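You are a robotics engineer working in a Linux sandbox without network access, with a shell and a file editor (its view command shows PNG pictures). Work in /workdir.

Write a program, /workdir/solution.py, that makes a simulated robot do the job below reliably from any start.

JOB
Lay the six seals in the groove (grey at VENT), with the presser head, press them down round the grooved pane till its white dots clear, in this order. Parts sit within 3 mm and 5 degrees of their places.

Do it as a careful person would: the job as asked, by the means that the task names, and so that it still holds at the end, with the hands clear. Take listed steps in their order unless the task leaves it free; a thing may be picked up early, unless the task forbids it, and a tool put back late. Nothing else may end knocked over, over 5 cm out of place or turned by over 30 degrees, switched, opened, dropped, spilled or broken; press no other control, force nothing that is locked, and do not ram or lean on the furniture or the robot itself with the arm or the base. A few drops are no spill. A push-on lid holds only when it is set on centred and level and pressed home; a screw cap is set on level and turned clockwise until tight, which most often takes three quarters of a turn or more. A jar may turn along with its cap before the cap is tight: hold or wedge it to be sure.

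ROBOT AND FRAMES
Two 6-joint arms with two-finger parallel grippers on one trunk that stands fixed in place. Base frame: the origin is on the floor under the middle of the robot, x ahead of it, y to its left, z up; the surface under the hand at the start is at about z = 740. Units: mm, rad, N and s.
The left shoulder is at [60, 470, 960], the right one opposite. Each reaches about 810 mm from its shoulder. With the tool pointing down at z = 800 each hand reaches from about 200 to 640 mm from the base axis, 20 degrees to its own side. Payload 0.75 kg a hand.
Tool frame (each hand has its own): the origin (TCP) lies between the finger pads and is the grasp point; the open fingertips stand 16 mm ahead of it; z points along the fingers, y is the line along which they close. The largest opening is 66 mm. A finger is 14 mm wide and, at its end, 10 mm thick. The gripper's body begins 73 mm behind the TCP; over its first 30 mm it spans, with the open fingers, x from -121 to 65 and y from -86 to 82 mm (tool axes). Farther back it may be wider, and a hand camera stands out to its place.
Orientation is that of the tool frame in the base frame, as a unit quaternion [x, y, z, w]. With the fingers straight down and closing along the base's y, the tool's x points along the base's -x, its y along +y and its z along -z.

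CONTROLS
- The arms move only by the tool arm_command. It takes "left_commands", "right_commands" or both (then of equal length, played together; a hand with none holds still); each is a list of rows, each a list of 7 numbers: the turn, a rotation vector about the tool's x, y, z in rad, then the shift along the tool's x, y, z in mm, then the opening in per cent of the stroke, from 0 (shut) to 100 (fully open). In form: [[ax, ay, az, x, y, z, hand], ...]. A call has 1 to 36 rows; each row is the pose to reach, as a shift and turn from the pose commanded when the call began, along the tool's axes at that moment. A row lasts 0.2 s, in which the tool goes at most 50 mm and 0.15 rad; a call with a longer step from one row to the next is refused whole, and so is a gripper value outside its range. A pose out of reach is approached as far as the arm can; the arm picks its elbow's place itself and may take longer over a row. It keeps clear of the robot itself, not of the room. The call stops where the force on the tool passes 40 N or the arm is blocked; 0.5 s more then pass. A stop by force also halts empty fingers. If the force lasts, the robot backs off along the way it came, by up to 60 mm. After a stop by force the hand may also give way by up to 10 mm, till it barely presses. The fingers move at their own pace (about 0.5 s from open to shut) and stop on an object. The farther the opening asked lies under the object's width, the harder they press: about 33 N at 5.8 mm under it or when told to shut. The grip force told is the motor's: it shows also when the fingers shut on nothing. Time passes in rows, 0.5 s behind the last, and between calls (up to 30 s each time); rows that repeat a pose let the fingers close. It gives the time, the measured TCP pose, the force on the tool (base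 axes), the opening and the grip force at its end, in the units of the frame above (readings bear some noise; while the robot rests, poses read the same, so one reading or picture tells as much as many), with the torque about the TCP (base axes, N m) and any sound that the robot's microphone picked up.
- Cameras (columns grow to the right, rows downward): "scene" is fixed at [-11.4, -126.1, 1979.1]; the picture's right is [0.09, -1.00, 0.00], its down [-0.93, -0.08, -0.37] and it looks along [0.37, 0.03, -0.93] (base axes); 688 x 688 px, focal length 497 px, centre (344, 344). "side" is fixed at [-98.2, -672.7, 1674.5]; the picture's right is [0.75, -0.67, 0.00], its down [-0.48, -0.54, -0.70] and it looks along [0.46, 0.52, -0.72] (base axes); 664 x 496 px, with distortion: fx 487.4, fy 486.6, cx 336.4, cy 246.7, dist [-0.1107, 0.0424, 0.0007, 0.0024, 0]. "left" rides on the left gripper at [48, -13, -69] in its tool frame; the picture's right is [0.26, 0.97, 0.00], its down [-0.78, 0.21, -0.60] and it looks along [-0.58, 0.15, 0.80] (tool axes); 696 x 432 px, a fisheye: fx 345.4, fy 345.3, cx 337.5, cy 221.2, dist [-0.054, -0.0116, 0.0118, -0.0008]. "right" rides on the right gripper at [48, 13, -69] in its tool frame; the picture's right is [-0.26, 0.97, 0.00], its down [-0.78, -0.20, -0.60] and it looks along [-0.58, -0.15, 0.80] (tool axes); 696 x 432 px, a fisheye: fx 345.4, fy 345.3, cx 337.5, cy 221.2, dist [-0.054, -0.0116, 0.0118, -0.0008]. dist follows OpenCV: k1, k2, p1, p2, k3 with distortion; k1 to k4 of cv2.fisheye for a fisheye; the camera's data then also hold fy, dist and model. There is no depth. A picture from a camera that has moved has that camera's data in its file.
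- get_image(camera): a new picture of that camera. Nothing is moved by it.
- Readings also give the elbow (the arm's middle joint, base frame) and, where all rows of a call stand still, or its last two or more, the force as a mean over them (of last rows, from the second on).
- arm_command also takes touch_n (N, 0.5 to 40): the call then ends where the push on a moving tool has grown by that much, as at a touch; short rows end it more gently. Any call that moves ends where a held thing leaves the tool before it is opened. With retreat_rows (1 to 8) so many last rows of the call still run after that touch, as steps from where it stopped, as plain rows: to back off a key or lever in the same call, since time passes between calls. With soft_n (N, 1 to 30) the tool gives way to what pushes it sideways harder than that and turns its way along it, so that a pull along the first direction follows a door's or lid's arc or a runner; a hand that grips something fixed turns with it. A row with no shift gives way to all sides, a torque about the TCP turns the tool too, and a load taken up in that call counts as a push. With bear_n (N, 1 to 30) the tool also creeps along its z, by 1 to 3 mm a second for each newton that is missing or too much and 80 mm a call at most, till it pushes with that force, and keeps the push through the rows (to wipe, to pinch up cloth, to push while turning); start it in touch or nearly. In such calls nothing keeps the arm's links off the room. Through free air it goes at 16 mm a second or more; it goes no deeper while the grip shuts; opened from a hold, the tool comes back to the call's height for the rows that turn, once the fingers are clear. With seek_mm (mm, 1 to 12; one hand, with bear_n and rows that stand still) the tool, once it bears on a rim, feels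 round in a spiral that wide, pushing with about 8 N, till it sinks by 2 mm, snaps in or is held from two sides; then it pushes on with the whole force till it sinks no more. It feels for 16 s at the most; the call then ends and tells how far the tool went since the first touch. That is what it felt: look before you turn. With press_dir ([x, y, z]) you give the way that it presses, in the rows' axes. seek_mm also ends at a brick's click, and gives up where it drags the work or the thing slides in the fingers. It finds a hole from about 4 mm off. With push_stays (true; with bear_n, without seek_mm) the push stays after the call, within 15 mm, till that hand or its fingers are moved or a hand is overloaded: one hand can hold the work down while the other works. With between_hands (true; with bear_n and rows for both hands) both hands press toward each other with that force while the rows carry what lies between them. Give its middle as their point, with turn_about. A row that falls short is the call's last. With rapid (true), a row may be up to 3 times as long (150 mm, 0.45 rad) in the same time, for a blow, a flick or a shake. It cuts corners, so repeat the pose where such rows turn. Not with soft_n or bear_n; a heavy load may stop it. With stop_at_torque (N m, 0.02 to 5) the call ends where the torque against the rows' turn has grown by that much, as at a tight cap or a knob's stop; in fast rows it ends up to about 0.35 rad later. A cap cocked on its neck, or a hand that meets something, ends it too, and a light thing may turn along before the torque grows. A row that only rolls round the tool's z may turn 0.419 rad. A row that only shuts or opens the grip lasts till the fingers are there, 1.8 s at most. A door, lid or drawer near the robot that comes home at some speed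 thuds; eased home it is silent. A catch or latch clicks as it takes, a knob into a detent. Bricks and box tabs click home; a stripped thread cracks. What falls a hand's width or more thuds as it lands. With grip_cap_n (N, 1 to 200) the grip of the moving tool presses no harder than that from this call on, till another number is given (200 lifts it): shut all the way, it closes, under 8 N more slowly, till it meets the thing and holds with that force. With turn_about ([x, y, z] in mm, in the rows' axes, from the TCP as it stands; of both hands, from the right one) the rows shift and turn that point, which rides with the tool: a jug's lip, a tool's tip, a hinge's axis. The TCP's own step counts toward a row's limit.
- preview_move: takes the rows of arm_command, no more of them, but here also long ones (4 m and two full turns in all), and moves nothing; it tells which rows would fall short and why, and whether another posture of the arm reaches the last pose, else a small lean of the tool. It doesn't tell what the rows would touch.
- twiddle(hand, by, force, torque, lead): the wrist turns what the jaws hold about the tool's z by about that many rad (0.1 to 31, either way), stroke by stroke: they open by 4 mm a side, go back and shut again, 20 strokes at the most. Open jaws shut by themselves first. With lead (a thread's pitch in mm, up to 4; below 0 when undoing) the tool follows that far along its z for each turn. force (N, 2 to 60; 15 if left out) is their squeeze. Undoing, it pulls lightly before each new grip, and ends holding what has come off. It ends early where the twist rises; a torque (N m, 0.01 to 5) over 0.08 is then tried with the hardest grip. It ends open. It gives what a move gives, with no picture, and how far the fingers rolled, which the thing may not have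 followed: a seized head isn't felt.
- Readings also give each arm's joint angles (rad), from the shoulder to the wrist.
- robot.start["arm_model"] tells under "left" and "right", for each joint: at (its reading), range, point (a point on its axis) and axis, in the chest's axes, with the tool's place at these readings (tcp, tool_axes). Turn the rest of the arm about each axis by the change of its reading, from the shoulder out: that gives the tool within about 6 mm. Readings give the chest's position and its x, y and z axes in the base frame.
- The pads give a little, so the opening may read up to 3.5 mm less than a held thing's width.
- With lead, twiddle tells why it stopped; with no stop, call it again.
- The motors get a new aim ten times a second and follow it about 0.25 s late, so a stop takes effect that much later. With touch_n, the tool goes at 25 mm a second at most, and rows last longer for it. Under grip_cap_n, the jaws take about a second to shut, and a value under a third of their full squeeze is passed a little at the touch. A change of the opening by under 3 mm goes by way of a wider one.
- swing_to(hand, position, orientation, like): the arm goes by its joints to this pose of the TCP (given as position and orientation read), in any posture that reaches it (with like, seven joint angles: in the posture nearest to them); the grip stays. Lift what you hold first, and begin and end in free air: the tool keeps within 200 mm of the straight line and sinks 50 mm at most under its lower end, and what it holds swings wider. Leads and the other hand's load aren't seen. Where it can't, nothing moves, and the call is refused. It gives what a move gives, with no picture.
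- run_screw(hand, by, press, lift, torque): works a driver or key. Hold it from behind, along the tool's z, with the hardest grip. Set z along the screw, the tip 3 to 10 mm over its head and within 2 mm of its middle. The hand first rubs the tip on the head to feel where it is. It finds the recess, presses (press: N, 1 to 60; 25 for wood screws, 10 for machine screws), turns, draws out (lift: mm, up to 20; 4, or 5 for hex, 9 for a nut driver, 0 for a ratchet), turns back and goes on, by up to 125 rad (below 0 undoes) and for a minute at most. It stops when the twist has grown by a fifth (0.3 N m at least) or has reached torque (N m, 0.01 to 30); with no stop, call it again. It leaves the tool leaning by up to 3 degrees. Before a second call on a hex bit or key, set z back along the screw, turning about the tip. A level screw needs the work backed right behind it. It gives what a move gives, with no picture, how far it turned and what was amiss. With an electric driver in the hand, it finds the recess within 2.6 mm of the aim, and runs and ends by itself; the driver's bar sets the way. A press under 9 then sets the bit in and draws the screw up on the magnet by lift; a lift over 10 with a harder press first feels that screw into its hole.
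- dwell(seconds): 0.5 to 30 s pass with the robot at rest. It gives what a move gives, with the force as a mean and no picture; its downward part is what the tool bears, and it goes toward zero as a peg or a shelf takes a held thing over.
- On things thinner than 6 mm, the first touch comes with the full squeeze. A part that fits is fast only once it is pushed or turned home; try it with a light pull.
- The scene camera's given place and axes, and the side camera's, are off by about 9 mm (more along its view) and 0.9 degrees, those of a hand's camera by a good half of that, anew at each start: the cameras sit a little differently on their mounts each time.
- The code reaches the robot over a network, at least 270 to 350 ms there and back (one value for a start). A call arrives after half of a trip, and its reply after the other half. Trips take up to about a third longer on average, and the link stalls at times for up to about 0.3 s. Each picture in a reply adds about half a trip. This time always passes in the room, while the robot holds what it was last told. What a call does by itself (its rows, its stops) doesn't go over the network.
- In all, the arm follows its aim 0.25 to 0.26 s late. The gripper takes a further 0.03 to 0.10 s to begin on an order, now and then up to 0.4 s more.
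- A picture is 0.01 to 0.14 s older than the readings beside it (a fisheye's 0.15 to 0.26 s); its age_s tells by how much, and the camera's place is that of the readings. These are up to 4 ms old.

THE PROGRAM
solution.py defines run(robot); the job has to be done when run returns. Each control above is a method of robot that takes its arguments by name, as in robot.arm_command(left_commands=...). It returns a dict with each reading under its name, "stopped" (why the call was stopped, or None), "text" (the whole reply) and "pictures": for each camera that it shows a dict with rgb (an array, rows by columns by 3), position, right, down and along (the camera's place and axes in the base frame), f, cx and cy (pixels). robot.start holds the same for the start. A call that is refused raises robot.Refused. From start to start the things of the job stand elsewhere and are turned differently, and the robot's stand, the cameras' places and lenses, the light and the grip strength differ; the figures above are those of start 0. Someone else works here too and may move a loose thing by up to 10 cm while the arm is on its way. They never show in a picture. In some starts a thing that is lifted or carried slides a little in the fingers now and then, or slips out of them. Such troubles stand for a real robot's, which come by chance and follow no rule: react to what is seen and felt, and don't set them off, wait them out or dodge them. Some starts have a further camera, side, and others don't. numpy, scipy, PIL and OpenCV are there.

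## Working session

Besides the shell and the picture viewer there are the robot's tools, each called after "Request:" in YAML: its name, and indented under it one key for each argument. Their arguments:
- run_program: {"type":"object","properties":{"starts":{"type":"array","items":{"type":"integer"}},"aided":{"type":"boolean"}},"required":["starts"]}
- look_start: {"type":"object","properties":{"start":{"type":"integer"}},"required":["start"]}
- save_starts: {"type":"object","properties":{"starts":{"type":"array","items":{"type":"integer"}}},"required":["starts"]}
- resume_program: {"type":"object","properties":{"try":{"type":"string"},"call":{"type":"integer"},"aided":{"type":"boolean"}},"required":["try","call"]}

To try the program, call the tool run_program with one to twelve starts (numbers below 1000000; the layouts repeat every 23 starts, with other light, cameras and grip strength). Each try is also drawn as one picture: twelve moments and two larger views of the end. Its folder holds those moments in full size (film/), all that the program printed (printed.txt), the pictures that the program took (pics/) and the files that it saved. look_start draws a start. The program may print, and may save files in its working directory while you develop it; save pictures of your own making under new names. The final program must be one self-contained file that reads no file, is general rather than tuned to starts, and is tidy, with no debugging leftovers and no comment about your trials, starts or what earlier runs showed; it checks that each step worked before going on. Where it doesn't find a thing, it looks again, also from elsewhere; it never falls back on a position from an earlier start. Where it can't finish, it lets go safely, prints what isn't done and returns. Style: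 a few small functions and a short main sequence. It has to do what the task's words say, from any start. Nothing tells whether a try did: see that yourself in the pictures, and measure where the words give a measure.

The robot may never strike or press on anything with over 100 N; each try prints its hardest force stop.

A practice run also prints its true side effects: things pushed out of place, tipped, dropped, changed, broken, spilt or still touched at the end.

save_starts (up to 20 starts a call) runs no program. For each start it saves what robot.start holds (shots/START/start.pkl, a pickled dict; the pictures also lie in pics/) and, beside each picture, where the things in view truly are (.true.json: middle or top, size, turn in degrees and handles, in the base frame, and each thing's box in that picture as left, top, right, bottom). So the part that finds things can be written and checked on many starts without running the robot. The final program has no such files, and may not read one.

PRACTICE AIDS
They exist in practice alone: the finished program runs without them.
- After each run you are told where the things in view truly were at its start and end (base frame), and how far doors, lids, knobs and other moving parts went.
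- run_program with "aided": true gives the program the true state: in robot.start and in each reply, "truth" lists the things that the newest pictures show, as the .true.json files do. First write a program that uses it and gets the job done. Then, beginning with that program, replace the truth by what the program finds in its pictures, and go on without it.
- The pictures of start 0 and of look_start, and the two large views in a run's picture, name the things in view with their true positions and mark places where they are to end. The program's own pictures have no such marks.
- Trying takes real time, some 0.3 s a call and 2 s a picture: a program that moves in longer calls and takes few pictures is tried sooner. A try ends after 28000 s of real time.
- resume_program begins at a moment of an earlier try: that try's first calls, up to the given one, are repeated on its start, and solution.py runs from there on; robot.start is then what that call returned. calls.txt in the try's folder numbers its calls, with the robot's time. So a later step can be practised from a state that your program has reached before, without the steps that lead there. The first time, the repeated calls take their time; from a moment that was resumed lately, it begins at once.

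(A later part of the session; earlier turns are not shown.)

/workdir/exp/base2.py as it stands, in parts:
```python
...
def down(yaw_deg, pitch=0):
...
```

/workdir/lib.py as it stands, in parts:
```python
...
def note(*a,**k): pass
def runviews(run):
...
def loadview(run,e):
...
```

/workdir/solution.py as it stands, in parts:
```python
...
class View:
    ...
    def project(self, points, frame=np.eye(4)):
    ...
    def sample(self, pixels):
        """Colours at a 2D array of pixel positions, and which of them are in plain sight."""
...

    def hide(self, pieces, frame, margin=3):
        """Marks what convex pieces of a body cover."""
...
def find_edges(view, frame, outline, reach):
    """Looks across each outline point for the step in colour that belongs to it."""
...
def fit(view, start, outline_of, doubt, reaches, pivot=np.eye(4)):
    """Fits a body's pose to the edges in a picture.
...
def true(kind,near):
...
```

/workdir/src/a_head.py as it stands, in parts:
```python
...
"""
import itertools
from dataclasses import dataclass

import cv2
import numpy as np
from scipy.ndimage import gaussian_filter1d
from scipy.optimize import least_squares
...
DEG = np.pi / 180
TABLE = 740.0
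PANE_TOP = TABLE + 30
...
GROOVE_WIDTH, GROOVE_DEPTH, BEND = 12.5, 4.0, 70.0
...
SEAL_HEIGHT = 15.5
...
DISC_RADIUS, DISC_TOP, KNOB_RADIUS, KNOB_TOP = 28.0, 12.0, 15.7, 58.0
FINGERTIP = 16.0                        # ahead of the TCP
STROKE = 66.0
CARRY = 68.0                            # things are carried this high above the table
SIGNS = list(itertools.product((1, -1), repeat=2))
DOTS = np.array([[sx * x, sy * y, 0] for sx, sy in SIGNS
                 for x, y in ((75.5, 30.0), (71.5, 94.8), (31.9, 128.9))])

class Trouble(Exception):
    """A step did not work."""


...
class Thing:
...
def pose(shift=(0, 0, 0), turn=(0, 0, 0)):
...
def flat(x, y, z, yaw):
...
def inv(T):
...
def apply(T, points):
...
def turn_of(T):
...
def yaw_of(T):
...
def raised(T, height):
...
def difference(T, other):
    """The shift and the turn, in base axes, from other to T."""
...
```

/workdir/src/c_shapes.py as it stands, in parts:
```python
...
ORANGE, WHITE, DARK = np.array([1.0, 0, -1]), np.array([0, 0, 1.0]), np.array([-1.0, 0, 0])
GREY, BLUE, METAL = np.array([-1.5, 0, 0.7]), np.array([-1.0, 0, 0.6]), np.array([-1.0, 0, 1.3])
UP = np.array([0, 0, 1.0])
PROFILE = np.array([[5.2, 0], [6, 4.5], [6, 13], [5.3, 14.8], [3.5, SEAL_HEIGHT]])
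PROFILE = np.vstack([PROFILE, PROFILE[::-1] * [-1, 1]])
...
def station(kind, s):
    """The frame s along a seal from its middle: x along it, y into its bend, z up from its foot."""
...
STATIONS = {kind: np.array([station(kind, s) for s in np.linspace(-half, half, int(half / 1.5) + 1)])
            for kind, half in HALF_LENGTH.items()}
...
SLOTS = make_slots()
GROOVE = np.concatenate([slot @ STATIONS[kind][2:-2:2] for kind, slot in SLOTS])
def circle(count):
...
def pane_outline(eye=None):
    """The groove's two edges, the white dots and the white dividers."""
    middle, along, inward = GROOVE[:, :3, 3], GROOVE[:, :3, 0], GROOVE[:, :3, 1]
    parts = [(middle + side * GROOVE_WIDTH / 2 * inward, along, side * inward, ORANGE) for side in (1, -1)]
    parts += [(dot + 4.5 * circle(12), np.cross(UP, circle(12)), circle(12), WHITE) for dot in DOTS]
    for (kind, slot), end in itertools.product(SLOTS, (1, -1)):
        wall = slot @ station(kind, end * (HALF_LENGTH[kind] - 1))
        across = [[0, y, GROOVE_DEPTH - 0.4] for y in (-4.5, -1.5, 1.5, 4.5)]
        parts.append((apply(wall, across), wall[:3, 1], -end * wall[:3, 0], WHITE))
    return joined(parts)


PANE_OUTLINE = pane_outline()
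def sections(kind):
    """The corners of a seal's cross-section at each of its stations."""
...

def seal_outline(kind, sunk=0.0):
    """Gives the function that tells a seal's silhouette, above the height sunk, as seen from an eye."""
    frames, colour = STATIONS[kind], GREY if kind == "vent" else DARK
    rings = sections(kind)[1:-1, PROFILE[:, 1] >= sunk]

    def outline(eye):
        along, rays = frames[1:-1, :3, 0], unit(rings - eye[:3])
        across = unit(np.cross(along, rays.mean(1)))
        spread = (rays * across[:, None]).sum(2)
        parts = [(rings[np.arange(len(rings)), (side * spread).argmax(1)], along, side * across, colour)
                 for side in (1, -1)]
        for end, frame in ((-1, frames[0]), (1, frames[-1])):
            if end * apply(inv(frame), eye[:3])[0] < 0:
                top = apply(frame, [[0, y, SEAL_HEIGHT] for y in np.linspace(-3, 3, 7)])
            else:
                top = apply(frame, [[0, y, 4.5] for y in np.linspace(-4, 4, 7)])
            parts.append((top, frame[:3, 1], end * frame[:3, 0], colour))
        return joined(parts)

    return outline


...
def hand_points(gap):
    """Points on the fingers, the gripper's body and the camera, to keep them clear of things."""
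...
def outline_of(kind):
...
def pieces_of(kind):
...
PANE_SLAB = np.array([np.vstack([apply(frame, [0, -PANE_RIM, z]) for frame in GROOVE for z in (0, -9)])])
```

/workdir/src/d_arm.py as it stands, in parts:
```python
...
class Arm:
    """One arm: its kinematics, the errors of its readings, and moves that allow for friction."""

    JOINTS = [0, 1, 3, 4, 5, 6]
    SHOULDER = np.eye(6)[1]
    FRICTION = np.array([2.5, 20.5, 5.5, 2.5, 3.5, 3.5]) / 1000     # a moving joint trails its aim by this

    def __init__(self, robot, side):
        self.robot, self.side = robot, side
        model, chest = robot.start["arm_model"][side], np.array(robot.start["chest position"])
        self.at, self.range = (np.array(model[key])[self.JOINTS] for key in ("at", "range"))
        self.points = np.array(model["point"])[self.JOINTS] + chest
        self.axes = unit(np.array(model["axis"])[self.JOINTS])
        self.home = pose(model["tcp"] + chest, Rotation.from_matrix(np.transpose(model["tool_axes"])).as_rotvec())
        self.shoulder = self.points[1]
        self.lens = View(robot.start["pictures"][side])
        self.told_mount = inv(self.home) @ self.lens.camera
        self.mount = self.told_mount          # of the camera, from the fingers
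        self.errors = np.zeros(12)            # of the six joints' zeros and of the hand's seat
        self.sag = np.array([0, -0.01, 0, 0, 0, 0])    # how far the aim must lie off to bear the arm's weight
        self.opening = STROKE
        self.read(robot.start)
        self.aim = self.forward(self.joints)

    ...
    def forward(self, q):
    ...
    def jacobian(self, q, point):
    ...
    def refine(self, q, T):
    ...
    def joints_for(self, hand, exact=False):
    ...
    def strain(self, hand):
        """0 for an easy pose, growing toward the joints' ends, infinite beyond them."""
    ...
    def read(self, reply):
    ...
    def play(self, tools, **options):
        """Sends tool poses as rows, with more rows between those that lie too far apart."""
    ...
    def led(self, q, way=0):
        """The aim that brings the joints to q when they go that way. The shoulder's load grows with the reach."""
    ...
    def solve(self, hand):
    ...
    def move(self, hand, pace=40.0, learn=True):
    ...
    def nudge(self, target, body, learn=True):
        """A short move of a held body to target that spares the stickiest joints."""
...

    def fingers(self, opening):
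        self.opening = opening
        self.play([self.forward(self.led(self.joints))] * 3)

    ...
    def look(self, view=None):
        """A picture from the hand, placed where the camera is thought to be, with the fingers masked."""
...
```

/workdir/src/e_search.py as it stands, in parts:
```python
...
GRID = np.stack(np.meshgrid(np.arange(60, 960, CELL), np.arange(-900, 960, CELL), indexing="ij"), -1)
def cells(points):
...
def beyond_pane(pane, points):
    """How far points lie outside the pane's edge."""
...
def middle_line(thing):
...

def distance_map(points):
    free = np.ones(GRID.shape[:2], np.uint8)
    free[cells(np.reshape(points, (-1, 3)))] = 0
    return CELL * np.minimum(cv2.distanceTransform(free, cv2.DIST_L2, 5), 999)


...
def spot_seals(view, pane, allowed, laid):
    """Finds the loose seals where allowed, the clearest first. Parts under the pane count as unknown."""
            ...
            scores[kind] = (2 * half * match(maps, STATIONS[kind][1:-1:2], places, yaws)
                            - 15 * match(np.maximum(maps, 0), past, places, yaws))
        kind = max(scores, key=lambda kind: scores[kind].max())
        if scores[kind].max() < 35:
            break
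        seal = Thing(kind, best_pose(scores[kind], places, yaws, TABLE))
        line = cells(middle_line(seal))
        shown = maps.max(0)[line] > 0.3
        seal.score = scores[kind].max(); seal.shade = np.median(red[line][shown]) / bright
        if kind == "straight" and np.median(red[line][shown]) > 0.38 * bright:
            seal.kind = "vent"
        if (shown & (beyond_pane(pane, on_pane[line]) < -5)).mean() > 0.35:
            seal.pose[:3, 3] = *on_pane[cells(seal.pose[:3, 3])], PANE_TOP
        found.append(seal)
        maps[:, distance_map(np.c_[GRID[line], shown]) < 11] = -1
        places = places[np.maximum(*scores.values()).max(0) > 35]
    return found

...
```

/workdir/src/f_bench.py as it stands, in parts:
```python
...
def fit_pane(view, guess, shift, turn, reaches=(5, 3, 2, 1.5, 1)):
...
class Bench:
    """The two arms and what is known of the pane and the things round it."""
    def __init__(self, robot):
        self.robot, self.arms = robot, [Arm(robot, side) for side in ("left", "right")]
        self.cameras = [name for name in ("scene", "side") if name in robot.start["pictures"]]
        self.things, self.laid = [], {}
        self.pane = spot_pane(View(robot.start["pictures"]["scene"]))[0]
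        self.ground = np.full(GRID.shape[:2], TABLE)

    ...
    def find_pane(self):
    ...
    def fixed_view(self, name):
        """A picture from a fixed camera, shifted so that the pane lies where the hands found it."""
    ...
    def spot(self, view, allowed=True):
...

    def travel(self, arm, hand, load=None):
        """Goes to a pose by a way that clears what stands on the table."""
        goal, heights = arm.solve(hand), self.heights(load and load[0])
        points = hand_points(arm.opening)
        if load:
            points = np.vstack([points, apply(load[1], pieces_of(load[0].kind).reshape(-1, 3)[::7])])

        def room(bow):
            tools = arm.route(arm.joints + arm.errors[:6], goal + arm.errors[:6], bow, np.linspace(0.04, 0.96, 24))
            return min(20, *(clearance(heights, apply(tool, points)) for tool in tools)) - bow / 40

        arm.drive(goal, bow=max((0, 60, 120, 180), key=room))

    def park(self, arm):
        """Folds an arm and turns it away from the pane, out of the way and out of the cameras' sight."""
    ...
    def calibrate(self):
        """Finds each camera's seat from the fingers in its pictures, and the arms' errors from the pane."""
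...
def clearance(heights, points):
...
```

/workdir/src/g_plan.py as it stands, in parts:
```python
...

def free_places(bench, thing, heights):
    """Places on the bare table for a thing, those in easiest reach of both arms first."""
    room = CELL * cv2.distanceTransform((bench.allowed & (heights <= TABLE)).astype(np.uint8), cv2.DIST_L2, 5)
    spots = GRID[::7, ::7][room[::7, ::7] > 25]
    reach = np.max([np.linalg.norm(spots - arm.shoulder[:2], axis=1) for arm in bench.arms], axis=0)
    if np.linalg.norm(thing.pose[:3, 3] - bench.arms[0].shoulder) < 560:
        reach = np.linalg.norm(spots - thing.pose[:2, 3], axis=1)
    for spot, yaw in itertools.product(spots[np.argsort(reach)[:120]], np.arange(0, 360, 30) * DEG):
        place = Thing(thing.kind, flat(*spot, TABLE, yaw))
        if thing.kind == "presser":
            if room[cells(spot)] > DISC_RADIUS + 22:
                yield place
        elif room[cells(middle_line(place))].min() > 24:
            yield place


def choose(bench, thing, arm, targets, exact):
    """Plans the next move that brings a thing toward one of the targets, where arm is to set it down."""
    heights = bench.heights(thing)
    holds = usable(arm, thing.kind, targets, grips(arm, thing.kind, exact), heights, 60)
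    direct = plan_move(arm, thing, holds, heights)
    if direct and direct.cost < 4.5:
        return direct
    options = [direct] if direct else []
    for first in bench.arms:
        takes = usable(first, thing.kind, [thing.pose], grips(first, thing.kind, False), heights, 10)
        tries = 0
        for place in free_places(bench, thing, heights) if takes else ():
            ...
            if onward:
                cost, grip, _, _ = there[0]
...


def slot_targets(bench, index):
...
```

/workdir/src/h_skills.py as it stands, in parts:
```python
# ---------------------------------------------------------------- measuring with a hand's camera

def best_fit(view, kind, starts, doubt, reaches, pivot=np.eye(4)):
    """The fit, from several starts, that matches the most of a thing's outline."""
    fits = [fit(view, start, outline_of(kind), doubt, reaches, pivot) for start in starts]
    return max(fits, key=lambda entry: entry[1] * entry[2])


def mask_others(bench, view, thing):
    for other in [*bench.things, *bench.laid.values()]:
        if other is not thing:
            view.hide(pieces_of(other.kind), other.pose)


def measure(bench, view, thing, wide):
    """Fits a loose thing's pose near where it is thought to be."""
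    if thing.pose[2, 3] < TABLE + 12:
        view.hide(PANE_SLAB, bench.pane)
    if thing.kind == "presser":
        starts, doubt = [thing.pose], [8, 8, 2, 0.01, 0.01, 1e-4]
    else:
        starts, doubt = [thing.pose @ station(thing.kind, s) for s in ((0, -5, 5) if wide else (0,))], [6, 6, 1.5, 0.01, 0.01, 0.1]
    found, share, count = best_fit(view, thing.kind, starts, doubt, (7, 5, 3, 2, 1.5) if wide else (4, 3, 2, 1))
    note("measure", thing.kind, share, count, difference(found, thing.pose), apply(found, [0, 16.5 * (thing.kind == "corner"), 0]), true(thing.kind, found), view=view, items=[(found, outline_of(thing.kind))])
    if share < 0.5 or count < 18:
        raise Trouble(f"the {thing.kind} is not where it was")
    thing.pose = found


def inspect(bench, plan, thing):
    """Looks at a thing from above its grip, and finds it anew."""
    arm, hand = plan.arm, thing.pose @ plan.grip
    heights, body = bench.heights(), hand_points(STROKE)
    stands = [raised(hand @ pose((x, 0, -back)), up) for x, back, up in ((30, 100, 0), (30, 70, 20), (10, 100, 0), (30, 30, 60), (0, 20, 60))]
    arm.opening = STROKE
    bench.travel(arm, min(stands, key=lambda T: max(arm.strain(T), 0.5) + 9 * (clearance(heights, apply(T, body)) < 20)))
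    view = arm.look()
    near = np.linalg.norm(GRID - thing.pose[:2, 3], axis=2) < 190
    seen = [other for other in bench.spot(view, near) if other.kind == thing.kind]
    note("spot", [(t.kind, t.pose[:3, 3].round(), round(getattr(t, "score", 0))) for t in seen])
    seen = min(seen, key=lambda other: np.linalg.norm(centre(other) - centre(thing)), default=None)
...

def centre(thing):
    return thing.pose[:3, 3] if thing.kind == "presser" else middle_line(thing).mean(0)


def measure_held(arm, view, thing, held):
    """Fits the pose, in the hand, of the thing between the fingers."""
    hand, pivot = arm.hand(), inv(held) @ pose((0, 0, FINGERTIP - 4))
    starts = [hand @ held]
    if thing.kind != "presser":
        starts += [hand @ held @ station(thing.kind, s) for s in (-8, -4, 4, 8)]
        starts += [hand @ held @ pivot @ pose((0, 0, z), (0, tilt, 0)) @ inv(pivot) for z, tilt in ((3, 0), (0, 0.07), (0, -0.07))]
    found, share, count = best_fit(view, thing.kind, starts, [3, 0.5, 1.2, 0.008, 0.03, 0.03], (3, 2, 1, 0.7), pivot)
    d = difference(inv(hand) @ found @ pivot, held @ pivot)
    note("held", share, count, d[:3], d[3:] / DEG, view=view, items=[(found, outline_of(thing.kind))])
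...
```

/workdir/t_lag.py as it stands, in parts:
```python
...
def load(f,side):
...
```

```bash
cd /workdir; cp -r src src_bak1; python - <<'E'
def sub(p,a,b):
    s=open(p).read()
    assert a in s,(p,a)
    open(p,'w').write(s.replace(a,b))
def between(p,a,b,new):
    s=open(p).read()
    i=s.index(a); j=s.index(b,i) if b else len(s)
    open(p,'w').write(s[:i]+new+s[j:])
p='src/a_head.py'
sub(p,'import itertools\n','import itertools\nfrom collections import Counter\n')
sub(p,'import gaussian_filter1d','import gaussian_filter1d, median_filter')
between(p,'DOTS = ','\n\nclass Trouble','''DOTS = np.array([[[sx * 71.5, sy * 94.8, 0], [sx * 31.9, sy * 128.9, 0]] for sx, sy in SIGNS]
                + [[[x, 30, 0], [x, -30, 0]] for x in (75.5, -75.5)])    # two by each seal, in the pane's frame
''')
p='src/c_shapes.py'
sub(p,'for dot in DOTS]','for dot in DOTS.reshape(-1, 3)]')
sub(p,'''def seal_outline(kind, sunk=0.0):
    """Gives the function that tells a seal's silhouette, above the height sunk, as seen from an eye."""
    frames, colour = STATIONS[kind], GREY if kind == "vent" else DARK
    rings = sections(kind)[1:-1, PROFILE[:, 1] >= sunk]
''','''def seal_outline(kind):
    """Gives the function that tells a seal's silhouette as seen from an eye: outer side, inner side, ends."""
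    frames, rings, colour = STATIONS[kind], sections(kind)[1:-1], GREY if kind == "vent" else DARK
''')
p='src/d_arm.py'
sub(p,'''    # a moving joint trails its aim by this
''','''    # a moving joint trails its aim by this
    GIVE = np.array([4.5, 4.5, 4.5, 20, 20, 20]) / 1e6              # and yields by this to each N mm
''')
sub(p,'''        self.opening = STROKE
''','''        self.opening = STROKE
        self.load = self.held = None          # the thing between the fingers, and its pose in the hand
''')
sub(p,'''    def fingers(self''','''    def push(self, point, force):
        """Bears straight down at a point, leading each joint by as much as that force makes it yield."""
        aim, lead = self.refine(self.joints, self.aim), -force * self.GIVE * self.jacobian(self.joints, point)[2]
        self.play([self.forward(aim + u * lead) for u in (0.3, 0.6, 1, 1, 1, 1, 1, 1)])

    def fingers(self''')
p='src/e_search.py'
sub(p,'''        seal.score = scores[kind].max(); seal.shade = np.median(red[line][shown]) / bright
''','')
sub(p,'''def distance_map(''','''def centre(thing):
    return thing.pose[:3, 3] if thing.kind == "presser" else middle_line(thing).mean(0)


def apart(thing, other):
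    return np.linalg.norm((centre(thing) - centre(other))[:2])


def on_table(thing):
    return centre(thing)[2] < TABLE + 8


def distance_map(''')
p='src/f_bench.py'
sub(p,'''        self.things, self.laid = [], {}
''','''        self.things, self.phantoms = [], []       # loose things; things that were seen and proved not to be there
        self.laid, self.pressed, self.done = {}, set(), set()
        self.home = None                          # where the presser stood
''')
between(p,'    def travel(','        def room(bow)','''    def missing(self):
        needed = Counter(["presser", *(kind for index, (kind, _) in enumerate(SLOTS) if index not in self.laid)])
        return needed - Counter(thing.kind for thing in self.things)

    def searches(self):
        """What each fixed camera finds, and then what the hands' cameras find all over the table."""
        for name in self.cameras:
            yield [thing for thing in self.spot(self.fixed_view(name))
                   if all(apart(thing, phantom) > 25 for phantom in self.phantoms)]
        for arm in self.arms:
            arm.opening = STROKE
            for point in GRID[25::55, ::55][self.allowed[25::55, ::55]]:
                if min(self.arms, key=lambda arm: np.linalg.norm(arm.shoulder[:2] - point)) is arm:
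                    for hand in self.stands(arm, [[*point, PANE_TOP + 30]])[:1]:
                        self.travel(arm, hand)
                        yield self.spot(arm.look(), np.linalg.norm(GRID - point, axis=2) < 190)
            self.park(arm)

    def survey(self):
        """Finds the loose things anew, looking on from other places while some are missing."""
        for arm in self.arms:
            self.park(arm)
        self.things = []
        for found in self.searches():
            wanted = self.missing()
            for thing in found:
                if thing.kind in wanted:
                    self.things = [other for other in self.things if apart(thing, other) > 18] + [thing]
            note("survey", [(t.kind, centre(t).round().tolist()) for t in found], dict(self.missing()))
            if not self.missing():
                return

    def loose(self, kind):
        found = [thing for thing in self.things if thing.kind == kind]
        if not found:
            raise Trouble(f"no {kind} is in sight")
        return found

    def travel(self, arm, hand):
        """Goes to a pose by a way that clears what stands on the table."""
        goal, heights = arm.solve(hand), self.heights(arm.load)
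        points = hand_points(arm.opening)
        if arm.load:
            points = np.vstack([points, apply(arm.held, pieces_of(arm.load.kind).reshape(-1, 3)[::7])])

''')
p='src/g_plan.py'
between(p,'    for spot, yaw in itertools.product(spots[','def choose(','''    for spot in spots[np.argsort(reach)[:120]]:
        if thing.kind == "presser":
            if room[cells(spot)] > DISC_RADIUS + 22:
                yield Thing(thing.kind, flat(*spot, TABLE, 0))
            continue
        for place in turned([*spot, TABLE]):
            if room[cells(middle_line(Thing(thing.kind, place)))].min() > 24:
                yield Thing(thing.kind, place)


''')
sub(p,'''def free_places(''','''def turned(point):
    return [flat(*point, yaw) for yaw in np.arange(0, 360, 30) * DEG]


def free_places(''')
open('src/h_skills.py','w').write('''

# ---------------------------------------------------------------- measuring with a hand's camera

def best_fit(view, kind, starts, doubt, reaches, pivot=np.eye(4)):
    """The fit, from several starts, that matches the most of a thing's outline."""
    fits = [fit(view, start, outline_of(kind), doubt, reaches, pivot) for start in starts]
    return max(fits, key=lambda entry: entry[1] * entry[2])


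def measure(bench, view, thing, wide):
    """Fits a loose thing's pose near where it is thought to be. Tells whether it is there."""
    if on_table(thing):
        view.hide(PANE_SLAB, bench.pane)
    lying = [1.5, 0.01, 0.01] if on_table(thing) else [2.5, 0.02, 0.05]
    if thing.kind == "presser":
        starts, doubt = [thing.pose], [8, 8, *lying, 1e-4]
    else:
        starts, doubt = [thing.pose @ station(thing.kind, s) for s in ((0, -5, 5) if wide else (0,))], [6, 6, *lying, 0.1]
    found, share, count = best_fit(view, thing.kind, starts, doubt, (7, 5, 3, 2, 1.5) if wide else (4, 3, 2, 1))
    note("measure", thing.kind, share, count, difference(found, thing.pose), centre(Thing(thing.kind, found)), true(thing.kind, found), view=view, items=[(found, outline_of(thing.kind))])
    if share < 0.5 or count < 18:
        return False
    thing.pose = found if on_table(thing) else raised(found, max(0, PANE_TOP - GROOVE_DEPTH + 1 - found[2, 3]))
    return True


def inspect(bench, plan, thing):
    """Looks at a thing from above its grip, and finds it anew."""
    arm, hand = plan.arm, thing.pose @ plan.grip
    heights, body = bench.heights(), hand_points(STROKE)
    stands = [raised(hand @ pose((x, 0, -back)), up)
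              for x, back, up in ((30, 100, 0), (0, 70, 40), (30, 70, 20), (10, 100, 0), (30, 30, 60), (0, 20, 60))]
    stands.sort(key=lambda T: max(arm.strain(T), 0.5) + 9 * (clearance(heights, apply(T, body)) < 20))
    arm.opening = STROKE
    for stand in stands[:2]:
        bench.travel(arm, stand)
        view = arm.look()
        near = np.linalg.norm(GRID - thing.pose[:2, 3], axis=2) < 190
        seen = [other for other in bench.spot(view, near) if other.kind == thing.kind and apart(other, thing) < 40]
        note("spot", [(t.kind, centre(t).round()) for t in seen])
        if seen:
            thing.pose = min(seen, key=lambda other: apart(other, thing)).pose
        if measure(bench, view, thing, True):
            return
    bench.phantoms.append(thing)
    raise Trouble(f"the {thing.kind} is not where it was")


def measure_held(arm, view):
    """Fits the pose, in the hand, of the thing between the fingers, which may have slid since it was gripped."""
    kind, hand, pivot = arm.load.kind, arm.hand(), inv(arm.held) @ pose((0, 0, FINGERTIP - 4))
    slides = [pivot @ pose((0, 0, z), (0, tilt, 0)) @ inv(pivot) for z, tilt in ((0, 0), (3, 0), (0, 0.07), (0, -0.07))]
    if kind != "presser":
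        slides += [station(kind, s) for s in (-8, -4, 4, 8)]
    starts = [hand @ arm.held @ slide for slide in slides]
    found, share, count = best_fit(view, kind, starts, [3, 0.5, 1.2, 0.008, 0.03, 0.03], (3, 2, 1, 0.7), pivot)
    note("held", share, count, difference(inv(hand) @ found @ pivot, arm.held @ pivot) / np.repeat([1, DEG], 3), view=view, items=[(found, outline_of(kind))])
    if share < 0.45 or count < 12:
        raise Trouble(f"the {kind} is not as it was in the fingers")
    return inv(hand) @ found


# ---------------------------------------------------------------- taking and setting down

def settle(arm, hand, within):
    for _ in range(3):
        arm.move(hand, 8)
        if np.abs(difference(arm.hand(), hand)[:3]).max() < within:
            return


def way_out(bench, thing):
    """The shortest shift that brings a seal out from under the pane's edge."""
    line = middle_line(thing)
    shifts = (far * way for far in range(0, 300, 4) for way in circle(24))
    return next(shift for shift in shifts if beyond_pane(bench.pane, line + shift).min() > 14)


def lift(arm):
    arm.move(raised(arm.hand(), TABLE + CARRY - (arm.hand() @ arm.held)[2, 3]), 20)


def take(bench, plan, thing):
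    """Grips a thing and lifts it."""
    arm = plan.arm
    arm.opening = STROKE
    bench.travel(arm, raised(thing.pose @ plan.grip, 45 if thing.kind == "presser" else 32))
    if not measure(bench, arm.look(), thing, False):
        raise Trouble(f"the {thing.kind} is not where it was")
    hand = thing.pose @ plan.grip
    arm.opening = plan.gap
    settle(arm, raised(hand, 26), 1.5)
    settle(arm, hand, 1.2)
    arm.fingers(0)
    note("gripped", arm.gap, difference(arm.hand(), hand)[:3])
    if not -4.5 < arm.gap - (2 * KNOB_RADIUS if thing.kind == "presser" else 12) < 3:
        raise Trouble(f"the fingers missed the {thing.kind}")
    miss = inv(arm.hand()) @ hand
    arm.load, arm.held = thing, pose((miss[0, 3], 0, miss[2, 3]), (0, turn_of(miss)[1], 0)) @ inv(plan.grip)
    if thing.kind == "presser":
        bench.home = thing.pose if bench.home is None else bench.home
    elif on_table(thing) and (shift := way_out(bench, thing)).any():
        thing.pose = pose(shift) @ thing.pose
        arm.move(pose(shift + 1.5 * UP) @ arm.hand(), 10)
    lift(arm)


def release(arm):
    arm.load = None
    arm.fingers(min(arm.gap + 13, STROKE))
    arm.move(raised(arm.hand(), 50), 15, learn=False)


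def set_down(bench, arm, place):
    """Stands what the hand holds on the table."""
    bench.travel(arm, raised(place, TABLE + CARRY - place[2, 3]) @ inv(arm.held))
    with suppress(Trouble):
        arm.held = measure_held(arm, arm.look())
    arm.move(raised(place, 8) @ inv(arm.held), 20)
    arm.move(raised(place, -2) @ inv(arm.held), 3, learn=False)
    arm.load.pose = place
    release(arm)


def fetch(bench, thing, arm, targets, exact=False):
    """Gets a thing into a hand, by way of the table if need be. Gives the target that the grip suits."""
    for _ in range(4):
        plan, looked = choose(bench, thing, arm, targets, exact), []
        while plan and plan.arm not in looked:
            looked.append(plan.arm)
            bench.park(next(other for other in bench.arms if other is not plan.arm))
            inspect(bench, plan, thing)
            plan = choose(bench, thing, arm, targets, exact)
        if not plan:
            break
        note("PLAN", thing.kind, plan.arm.side, plan.cost, plan.grip[:3, 3].round(), "lean", np.arcsin(-plan.grip[2, 0]) / DEG, plan.gap, plan.target[:3, 3].round())
        bench.park(next(other for other in bench.arms if other is not plan.arm))
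        take(bench, plan, thing)
        if any(plan.target is target for target in targets):
            return plan.target
        set_down(bench, plan.arm, plan.target)
    raise Trouble(f"no way was found to take the {thing.kind}")


def let_go(bench):
    """Puts back what the hands hold, and lifts them clear."""
    for arm in bench.arms:
        if arm.load and arm.gap > 4:
            lift(arm)
            set_down(bench, arm, arm.load.pose)
        elif arm.hand()[2, 3] < PANE_TOP + 80:
            release(arm)
        arm.load = None


# ---------------------------------------------------------------- laying a seal

def hide_laid(bench, view, pane):
    for index, other in bench.laid.items():
        view.hide(pieces_of(other.kind), pane @ SLOTS[index][1])


def sight(bench, arm, pane):
    """One picture gives both the seal's pose in the hand and the pane's pose."""
    view = arm.look()
    held = measure_held(arm, view)
    hide_laid(bench, view, pane)
    view.hide(pieces_of(arm.load.kind), arm.hand() @ held)
    return held, fit_pane(view, pane, 2, 0.01)


def offsets(arm, held, place):
    """How far points along the held seal lie from their places: along, across and above."""
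    frames = STATIONS[arm.load.kind][::6]
    return (inv(place @ frames) @ arm.hand() @ held @ frames)[:, :3, 3]


def steer(arm, held, target):
    for _ in range(5):
        arm.nudge(target, held)
        if (np.abs(offsets(arm, held, target)).max(0) < [0.7, 1.0, 2]).all():
            break


def rub_in(arm, held, place):
    """Presses lightly and works the seal to and fro, so that its foot finds the groove between the dividers."""
    toward = -np.sign(offsets(arm, held, place)[:, 0].mean())
    tool, rows = arm.forward(arm.led(arm.solve(raised(place, -2.5) @ inv(held)), arm.SHOULDER)), np.arange(1, 23)
    size = np.interp(rows, [0, 15, 22], [1, 1, 0])
    ways = np.sin(rows[:, None] * [0.6, 1.15, 1.7]) * [8 * toward, 4, 0.02] * size[:, None]
    arm.play([place @ station(arm.load.kind, along) @ flat(0, across, 0, yaw) @ inv(place) @ tool for along, across, yaw in ways])


def insert(arm, held, place):
    """Lowers the held seal into its place. Tells whether it went in."""
    def within(aside, above):
        off = offsets(arm, held, place)
        note("OFF", aside, off[[0, len(off) // 2, -1]].round(1).tolist(), arm.force.round())
        return np.abs(off[:, :2]).max() < aside and off[:, 2].mean() < above

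    arm.move(raised(place, 24) @ inv(held), 10)
    for height in (19, 8):
        steer(arm, held, raised(place, height))
    arm.nudge(raised(place, -1), held, learn=False)
    if within(1.1, 0.6):
        return True
    rub_in(arm, held, place)
    return within(2.2, 2)


def lay(bench, arm, target):
    """Measures seal and groove from just inside the groove, where both are in plain sight, and lays the seal."""
    slot = inv(bench.pane) @ target
    beside = flat(*-28 * np.sign(slot[:3, 1] @ slot[:3, 3]) * slot[:2, 1], 0, 0) @ slot
    bench.travel(arm, raised(bench.pane @ beside, TABLE + CARRY - target[2, 3]) @ inv(arm.held))
    held, pane = sight(bench, arm, bench.pane)
    for attempt in range(3):
        if attempt:
            arm.move(raised(arm.hand(), 26), 8, learn=False)
        arm.move(raised(pane @ beside, 24) @ inv(held), 10)
        held, pane = sight(bench, arm, pane)
        if insert(arm, held, pane @ slot):
            break
    arm.load.pose = target
    release(arm)


# ---------------------------------------------------------------- pressing

def press(bench, arm, point):
    """Sets the presser's disc on a seal and bears down on it."""
    def cost(place):
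        q = arm.joints_for(place @ inv(arm.held))
        return np.inf if q is None else arm.strain(place @ inv(arm.held)) + 0.1 * abs(q[5] - arm.joints[5])

    place = min(turned(point), key=cost)
    bench.travel(arm, raised(place, 24) @ inv(arm.held))
    held = measure_held(arm, arm.look())
    arm.move(raised(place, 7) @ inv(held), 10)
    arm.move(raised(place, -1) @ inv(held), 3, learn=False)
    note("TOUCH", difference(arm.hand() @ held, place)[:3], arm.force)
    arm.push(point, PRESS_FORCE)
    note("PRESS", difference(arm.hand() @ held, place)[:3], arm.force)
    arm.move(raised(place, 24) @ inv(held), 10, learn=False)


def press_points(bench, indices):
    """The points on top of these seals beside their dots, in order round the pane."""
    dots = sorted((dot for index in indices for dot in DOTS[index]), key=lambda dot: np.arctan2(dot[1], dot[0]))
    line = GROOVE[:, :3, 3] + SEAL_HEIGHT * UP
    return apply(bench.pane, [line[np.linalg.norm(line - dot, axis=1).argmin()] for dot in dots])
''')
sub('src/a_head.py','from dataclasses','from contextlib import suppress\nfrom dataclasses')
sub('src/a_head.py','SIGNS =','PRESS_FORCE = 12.0                      # N\nSIGNS =')
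open('src/i_check.py','w').write('''

# ---------------------------------------------------------------- checking the laid seals

def is_seated(bench, view, index):
    """Whether a seal's top edge lies, all along, where it should from the dots and the groove."""
    kind, slot = SLOTS[index]
    bare = view.hidden.copy()
    hide_laid(bench, view, bench.pane)
    pane = fit(view, bench.pane, lambda eye: PANE_OUTLINE, [2] * 3 + [0.01] * 3, (5, 3, 2, 1.5, 1), inv(bench.pane) @ view.camera)[0]
    view.hidden, place, count = bare, pane @ slot, len(STATIONS[kind]) - 2
    outline = seal_outline(kind)(inv(place) @ view.camera[:, 3])
    top = outline[0][:2 * count, 2].reshape(2, count).argmax(0) * count + np.arange(count)
    outline = [column[top] for column in outline]
    edges, normals, found, in_sight = find_edges(view, place, outline, 7)
    at, higher = (view.project(outline[0] + z * UP, place) for z in (-1, 0))
    heights = np.where(found, ((edges - at) * normals).sum(1) / ((higher - at) * normals).sum(1), np.inf)[in_sight]
    note("SEATED", index, np.abs(median_filter(heights, 7)).max(), heights[::3].round(1), true(kind, place), view=view, items=[(place, seal_outline(kind)), (pane, pane_outline)])
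    return in_sight.mean() > 0.85 and np.abs(median_filter(heights, 7)).max() < 1.8


def dots_clear(bench, view, index):
    """Whether the glass is plain where a seal's two dots were."""
    square = np.stack([*np.meshgrid(np.arange(-6, 7), np.arange(-6, 7)), np.zeros((13, 13))], -1)
    glass, in_sight = view.sample(view.project(DOTS[index].mean(0) * 0.6 + 5 * square, bench.pane))
    for dot in DOTS[index]:
        rgb, seen = view.sample(view.project(dot + square, bench.pane))
        brightest = cv2.erode(rgb[..., 2].copy(), np.ones((5, 5), np.uint8))[2:-2, 2:-2].max()
        note("DOT", index, brightest, np.percentile(glass[in_sight][:, 2], 40), view=view, items=[(bench.pane, pane_outline)])
        if not seen.all() or brightest > 1.2 * np.percentile(glass[in_sight][:, 2], 40):
            return False
    return True


def passes(bench, index, test):
    """Whether a laid seal passes a test in one of three pictures, taken at a slant from its inner side."""
    arm, (kind, slot) = bench.arms[0], SLOTS[index]
    middle = bench.pane @ slot @ pose(STATIONS[kind][:, :3, 3].mean(0))
    stands = bench.stands(arm, [middle[:3, 3]])
    arm.opening = STROKE
    for aside in (0, 80, -80):
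        eye = apply(middle, [aside, 140, 130])
        stands.sort(key=lambda hand: -np.linalg.norm((hand @ arm.mount)[:3, 3] - eye))
        bench.travel(arm, stands.pop())
        if test(bench, arm.look(), index):
            return True
    return False


def check_seated(bench, index):
    if not passes(bench, index, is_seated):
        del bench.laid[index]
        raise Trouble(f"a {SLOTS[index][0]} seal does not sit in the groove")


# ---------------------------------------------------------------- the job

def prepare(bench):
    bench.find_pane()
    bench.calibrate()


def clear_pane(bench):
    """Moves what lies astray on the pane to the table."""
    arm = bench.arms[0]
    for thing in sorted(bench.things, key=lambda thing: -centre(thing)[2]):
        if not on_table(thing):
            places = itertools.islice(free_places(bench, thing, bench.heights(thing)), 24)
            set_down(bench, arm, fetch(bench, thing, arm, [place.pose for place in places]))


def lay_seals(bench):
    arm = bench.arms[0]
    for index, (kind, _) in enumerate(SLOTS):
        if index not in bench.laid:
            note("=== SLOT", index)
            targets = slot_targets(bench, index)
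            seal = min(bench.loose(kind), key=lambda seal: getattr(choose(bench, seal, arm, targets, True), "cost", np.inf))
            lay(bench, arm, fetch(bench, seal, arm, targets, True))
            bench.things.remove(seal)
            bench.laid[index] = seal
            check_seated(bench, index)
    for index in sorted(bench.laid.keys() - bench.pressed):
        check_seated(bench, index)


def press_seals(bench):
    arm, presser, indices = bench.arms[0], bench.loose("presser")[0], sorted(bench.laid.keys() - bench.done)
    points = press_points(bench, indices)
    note("=== PRESS", indices)
    fetch(bench, presser, arm, turned(max(points, key=lambda point: np.linalg.norm(point - arm.shoulder))))
    bench.pressed.update(indices)
    for point in points:
        press(bench, arm, point)
    set_down(bench, arm, presser.pose)
    bench.done.update(index for index in indices if passes(bench, index, dots_clear))


def seal_pane(bench):
    bench.survey()
    clear_pane(bench)
    lay_seals(bench)
    for _ in range(2):
        press_seals(bench)
        if len(bench.done) == len(SLOTS):
            return
    bench.laid, bench.pressed = {index: bench.laid[index] for index in bench.done}, set(bench.done)
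    raise Trouble("some dots did not clear")


def return_presser(bench):
    note("=== RETURN")
    for _ in range(3):
        bench.survey()
        presser = bench.loose("presser")[0]
        if apart(presser, Thing("presser", bench.home)) < 20:
            return
        arm = min(bench.arms, key=lambda arm: np.linalg.norm(arm.shoulder - bench.home[:3, 3]))
        set_down(bench, arm, fetch(bench, presser, arm, [bench.home]))
    raise Trouble("the presser is not in its place")


def clear_hands(bench):
    for arm in bench.arms:
        bench.park(arm)


def persist(bench, step, tries):
    """Runs a step until it works, letting go after each trouble. Tells whether it worked."""
    for _ in range(tries):
        try:
            let_go(bench)
            step(bench)
            return True
        except (Trouble, bench.robot.Refused) as trouble:
            note("TROUBLE", trouble)
            print(f"Trouble in {step.__name__}: {trouble}")
    return False


def run(robot):
    bench = Bench(robot)
    if not (persist(bench, prepare, 3) and persist(bench, seal_pane, 16)):
        print(f"Not done: of six seals, {len(bench.laid)} are laid and {len(bench.done)} are pressed down.")
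    if bench.home is not None and not persist(bench, return_presser, 4):
        print("Not done: the presser head is not back in its place.")
    if not persist(bench, clear_hands, 3):
        print("Not done: the hands are not clear.")
''')
open('exp/none.py','w').write('')
E
./mk.sh exp/none.py; python -c "import ast;ast.parse(open('solution.py').read())"; python -m pyflakes solution.py 2>/dev/null | head; export OMP_NUM_THREADS=1 OPENBLAS_NUM_THREADS=1; python - <<'E'
from lib import *
run='runs/017_start0'
E=runviews(run); st=pickle.load(open('runs/014_start0/state.pkl','rb'))
for n in (22,23):
    v=loadview(run,E[n])
    for out in ([0],[1],[2],[3],[4],[5],[3,4],[0,1,2,3,4,5]):
        laid=[Thing(k,st['pane']@s) for i,(k,s) in enumerate(SLOTS) if i not in out]
        f=spot_seals(v,st['pane'],st['allowed'],laid)
        print(n,out,[(t.kind,centre(t).round().tolist(),round(yaw_of(t.pose)/DEG)) for t in f],'|',[(centre(Thing(SLOTS[i][0],st['pane']@SLOTS[i][1])).round().tolist(),round(yaw_of(st['pane']@SLOTS[i][1])/DEG)) for i in out[:2]])
E
```

```text
22 [0] [('corner', [512.0, 370.0, 770.0], 132)] | [([512.0, 368.0, 766.0], 135)]
22 [1] [('corner', [505.0, 129.0, 770.0], 40)] | [([510.0, 137.0, 766.0], 45)]
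22 [2] [('corner', [391.0, 375.0, 770.0], -140)] | [([390.0, 369.0, 766.0], -135)]
22 [3] [('corner', [381.0, 136.0, 770.0], -48)] | [([389.0, 138.0, 766.0], -45)]
22 [4] [('straight', [539.0, 240.0, 770.0], 88)] | [([540.0, 252.0, 766.0], 90)]
22 [5] [('vent', [353.0, 258.0, 770.0], -92)] | [([360.0, 253.0, 766.0], -90)]
22 [3, 4] [('corner', [381.0, 136.0, 770.0], -48), ('straight', [539.0, 240.0, 770.0], 88)] | [([389.0, 138.0, 766.0], -45), ([540.0, 252.0, 766.0], 90)]
22 [0, 1, 2, 3, 4, 5] [('corner', [503.0, 127.0, 770.0], 32), ('corner', [382.0, 362.0, 770.0], -124), ('corner', [505.0, 377.0, 770.0], 144), ('corner', [382.0, 144.0, 770.0], -56), ('straight', [539.0, 263.0, 770.0], 88), ('vent', [353.0, 252.0, 770.0], 88)] | [([512.0, 368.0, 766.0], 135), ([510.0, 137.0, 766.0], 45)]
23 [0] [('corner', [512.0, 367.0, 770.0], 124), ('corner', [310.0, -195.0, 740.0], -160)] | [([512.0, 368.0, 766.0], 135)]
23 [1] [('corner', [505.0, 129.0, 770.0], 40), ('corner', [310.0, -195.0, 740.0], -160)] | [([510.0, 137.0, 766.0], 45)]
23 [2] [('corner', [389.0, 373.0, 770.0], -140), ('corner', [310.0, -195.0, 740.0], -160)] | [([390.0, 369.0, 766.0], -135)]
23 [3] [('corner', [379.0, 137.0, 770.0], -48), ('corner', [310.0, -195.0, 740.0], -160)] | [([389.0, 138.0, 766.0], -45)]
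23 [4] [('straight', [543.0, 254.0, 770.0], 88), ('corner', [310.0, -195.0, 740.0], -160)] | [([540.0, 252.0, 766.0], 90)]
23 [5] [('vent', [352.0, 257.0, 770.0], 88), ('corner', [310.0, -195.0, 740.0], -160)] | [([360.0, 253.0, 766.0], -90)]
23 [3, 4] [('corner', [379.0, 137.0, 770.0], -48), ('straight', [543.0, 254.0, 770.0], 88), ('corner', [310.0, -195.0, 740.0], -160)] | [([389.0, 138.0, 766.0], -45), ([540.0, 252.0, 766.0], 90)]
23 [0, 1, 2, 3, 4, 5] [('corner', [504.0, 130.0, 770.0], 32), ('corner', [375.0, 146.0, 770.0], -60), ('corner', [517.0, 367.0, 770.0], 124), ('corner', [393.0, 374.0, 770.0], -136), ('straight', [540.0, 242.0, 770.0], 88), ('vent', [352.0, 257.0, 770.0], 88), ('corner', [310.0, -195.0, 740.0], -160)] | [([512.0, 368.0, 766.0], 135), ([510.0, 137.0, 766.0], 45)]
```

Request:
run_program:
  starts: [24,25,26,27]
  aided: true

```text
start 24: the program ran to its end; ended at 1938 s after 892 calls; force stops 0; side effects: none; picture: runs/018_start24/film.png
truly, at the start (base frame, mm): corner seal middle [545.0, 45.0, 748.0], turned 163.0 degrees; corner seal middle [520.0, 470.0, 748.0], turned -126.0 degrees; corner seal middle [346.0, 445.0, 748.0], turned -155.0 degrees; corner seal middle [414.0, -38.0, 748.0], turned 159.0 degrees; straight seal middle [349.0, -124.0, 748.0], turned 178.0 degrees; vent seal middle [409.0, 608.0, 748.0], turned -33.0 degrees; presser head middle [616.0, -58.0, 769.0], turned -143.0 degrees; grooved pane middle [449.0, 260.0, 766.0], turned -90.0 degrees; seal leaflet middle [797.0, 260.0, 873.0], turned -90.0 degrees
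truly, at the end (base frame, mm): corner seal middle [391.0, 146.0, 774.0], turned 136.0 degrees; corner seal middle [507.0, 373.0, 774.0], turned -45.0 degrees; corner seal middle [507.0, 147.0, 774.0], turned -135.0 degrees; corner seal middle [391.0, 374.0, 774.0], turned 44.0 degrees; straight seal middle [542.0, 261.0, 776.0], turned -90.0 degrees; vent seal middle [359.0, 259.0, 774.0], turned 90.0 degrees; presser head middle [616.0, -58.0, 769.0], turned -143.0 degrees; grooved pane middle [449.0, 260.0, 766.0], turned -90.0 degrees
Trouble in seal_pane: a straight seal does not sit in the groove
Trouble in seal_pane: a straight seal does not sit in the groove
Trouble in seal_pane: a straight seal does not sit in the groove
Trouble in seal_pane: a straight seal does not sit in the groove
Trouble in seal_pane: a straight seal does not sit in the groove
Trouble in seal_pane: a straight seal does not sit in the groove
Trouble in seal_pane: a straight seal does not sit in the groove
Trouble in seal_pane: a straight seal does not sit in the groove
Trouble in seal_pane: a straight seal does not sit in the groove
Trouble in seal_pane: a straight seal does not sit in the groove
Trouble in seal_pane: a straight seal does not sit in the groove
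Trouble in seal_pane: a straight seal does not sit in the groove
Trouble in seal_pane: a straight seal does not sit in the groove
Trouble in seal_pane: a straight seal does not sit in the groove
Trouble in seal_pane: the fingers missed the straight
Trouble in seal_pane: the straight is not where it was
Not done: of six seals, 5 are laid and 0 are pressed down.

start 25: the program ran to its end; ended at 1156 s after 485 calls; force stops 0; side effects: none; picture: runs/018_start25/film.png
truly, at the start (base frame, mm): corner seal middle [496.0, 29.0, 748.0], turned -114.0 degrees; corner seal middle [534.0, 474.0, 748.0], turned 145.0 degrees; corner seal middle [335.0, 448.0, 748.0], turned 92.0 degrees; corner seal middle [327.0, 121.0, 748.0], turned 98.0 degrees; straight seal middle [420.0, -39.0, 748.0], turned 125.0 degrees; vent seal middle [431.0, 641.0, 748.0], turned 131.0 degrees; presser head middle [593.0, -90.0, 769.0], turned -41.0 degrees; grooved pane middle [449.0, 260.0, 766.0], turned -90.0 degrees; seal leaflet middle [797.0, 260.0, 873.0], turned -90.0 degrees
truly, at the end (base frame, mm): corner seal middle [567.0, 42.0, 748.0], turned -92.0 degrees; corner seal middle [391.0, 374.0, 774.0], turned 44.0 degrees; corner seal middle [507.0, 373.0, 774.0], turned -45.0 degrees; corner seal middle [507.0, 147.0, 774.0], turned -135.0 degrees; straight seal middle [420.0, -39.0, 748.0], turned 125.0 degrees; vent seal middle [431.0, 641.0, 748.0], turned 131.0 degrees; presser head middle [593.0, -90.0, 769.0], turned -41.0 degrees; grooved pane middle [449.0, 260.0, 766.0], turned -90.0 degrees
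Trouble in seal_pane: the hand's camera can't make out the groove
Trouble in seal_pane: the hand's camera can't make out the groove
Trouble in seal_pane: the hand's camera can't make out the groove
Trouble in seal_pane: the hand's camera can't make out the groove
Trouble in seal_pane: the hand's camera can't make out the groove
Trouble in seal_pane: the hand's camera can't make out the groove
Trouble in seal_pane: the hand's camera can't make out the groove
Trouble in seal_pane: the hand's camera can't make out the groove
Trouble in seal_pane: the hand's camera can't make out the groove
Trouble in seal_pane: the hand's camera can't make out the groove
Trouble in seal_pane: the hand's camera can't make out the groove
Trouble in seal_pane: the hand's camera can't make out the groove
Trouble in seal_pane: the hand's camera can't make out the groove
Trouble in seal_pane: the hand's camera can't make out the groove
Trouble in seal_pane: the hand's camera can't make out the groove
Trouble in seal_pane: stopped in row 7 (left hand): the held thing left the tool; the commanded pose is now the measured one
Not done: of six seals, 3 are laid and 0 are pressed down.

start 26: the program ran to its end; ended at 250 s after 87 calls; force stops 0; side effects: none; picture: runs/018_start26/film.png
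truly, at the start (base frame, mm): corner seal middle [573.0, 12.0, 748.0], turned 154.0 degrees; corner seal middle [537.0, 403.0, 748.0], turned -30.0 degrees; corner seal middle [328.0, 356.0, 748.0], turned 20.0 degrees; corner seal middle [383.0, -59.0, 748.0], turned -158.0 degrees; straight seal middle [376.0, -176.0, 748.0], turned 9.0 degrees; vent seal middle [387.0, 489.0, 748.0], turned 119.0 degrees; presser head middle [663.0, -163.0, 769.0], turned 118.0 degrees; grooved pane middle [449.0, 189.0, 766.0], turned -90.0 degrees
truly, at the end (base frame, mm): corner seal middle [573.0, 12.0, 748.0], turned 154.0 degrees; corner seal middle [537.0, 403.0, 748.0], turned -30.0 degrees; corner seal middle [328.0, 356.0, 748.0], turned 20.0 degrees; corner seal middle [383.0, -59.0, 748.0], turned -158.0 degrees; straight seal middle [376.0, -176.0, 748.0], turned 9.0 degrees; vent seal middle [387.0, 489.0, 748.0], turned 119.0 degrees; presser head middle [663.0, -163.0, 769.0], turned 118.0 degrees; grooved pane middle [449.0, 189.0, 766.0], turned -90.0 degrees
Trouble in prepare: the right hand's camera can't make out the pane
Trouble in prepare: the right hand's camera can't make out the pane
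Trouble in prepare: the right hand's camera can't make out the pane
Not done: of six seals, 0 are laid and 0 are pressed down.

start 27: the program ran to its end; ended at 1848 s after 858 calls; force stops 0; side effects: none; picture: runs/018_start27/film.png
truly, at the start (base frame, mm): corner seal middle [526.0, 41.0, 748.0], turned -46.0 degrees; corner seal middle [531.0, 570.0, 748.0], turned -83.0 degrees; corner seal middle [325.0, 495.0, 748.0], turned 137.0 degrees; corner seal middle [320.0, 82.0, 748.0], turned 72.0 degrees; straight seal middle [399.0, -51.0, 748.0], turned -125.0 degrees; vent seal middle [288.0, 606.0, 748.0], turned 130.0 degrees; presser head middle [496.0, -88.0, 769.0], turned 27.0 degrees; grooved pane middle [413.0, 295.0, 766.0], turned -90.0 degrees; seal leaflet middle [750.0, 309.0, 873.0], turned -88.0 degrees
truly, at the end (base frame, mm): corner seal middle [354.0, 184.0, 775.0], turned -47.0 degrees; corner seal middle [472.0, 409.0, 774.0], turned -45.0 degrees; corner seal middle [355.0, 408.0, 774.0], turned 45.0 degrees; corner seal middle [472.0, 183.0, 774.0], turned -134.0 degrees; straight seal middle [399.0, -51.0, 748.0], turned -125.0 degrees; vent seal middle [288.0, 606.0, 748.0], turned 130.0 degrees; presser head middle [496.0, -88.0, 769.0], turned 27.0 degrees; grooved pane middle [413.0, 295.0, 766.0], turned -90.0 degrees
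Trouble in seal_pane: the hand's camera can't make out the groove
Trouble in seal_pane: stopped in row 1 (left hand): the held thing left the tool; the commanded pose is now the measured one
Trouble in seal_pane: a corner seal does not sit in the groove
Trouble in seal_pane: a corner seal does not sit in the groove
Trouble in seal_pane: a corner seal does not sit in the groove
Trouble in seal_pane: a corner seal does not sit in the groove
Trouble in seal_pane: a corner seal does not sit in the groove
Trouble in seal_pane: a corner seal does not sit in the groove
Trouble in seal_pane: a corner seal does not sit in the groove
Trouble in seal_pane: a corner seal does not sit in the groove
Trouble in seal_pane: a corner seal does not sit in the groove
Trouble in seal_pane: a corner seal does not sit in the groove
Trouble in seal_pane: a corner seal does not sit in the groove
Trouble in seal_pane: a corner seal does not sit in the groove
Trouble in seal_pane: a corner seal does not sit in the groove
Trouble in seal_pane: a corner seal does not sit in the groove
Not done: of six seals, 3 are laid and 0 are pressed down.
```

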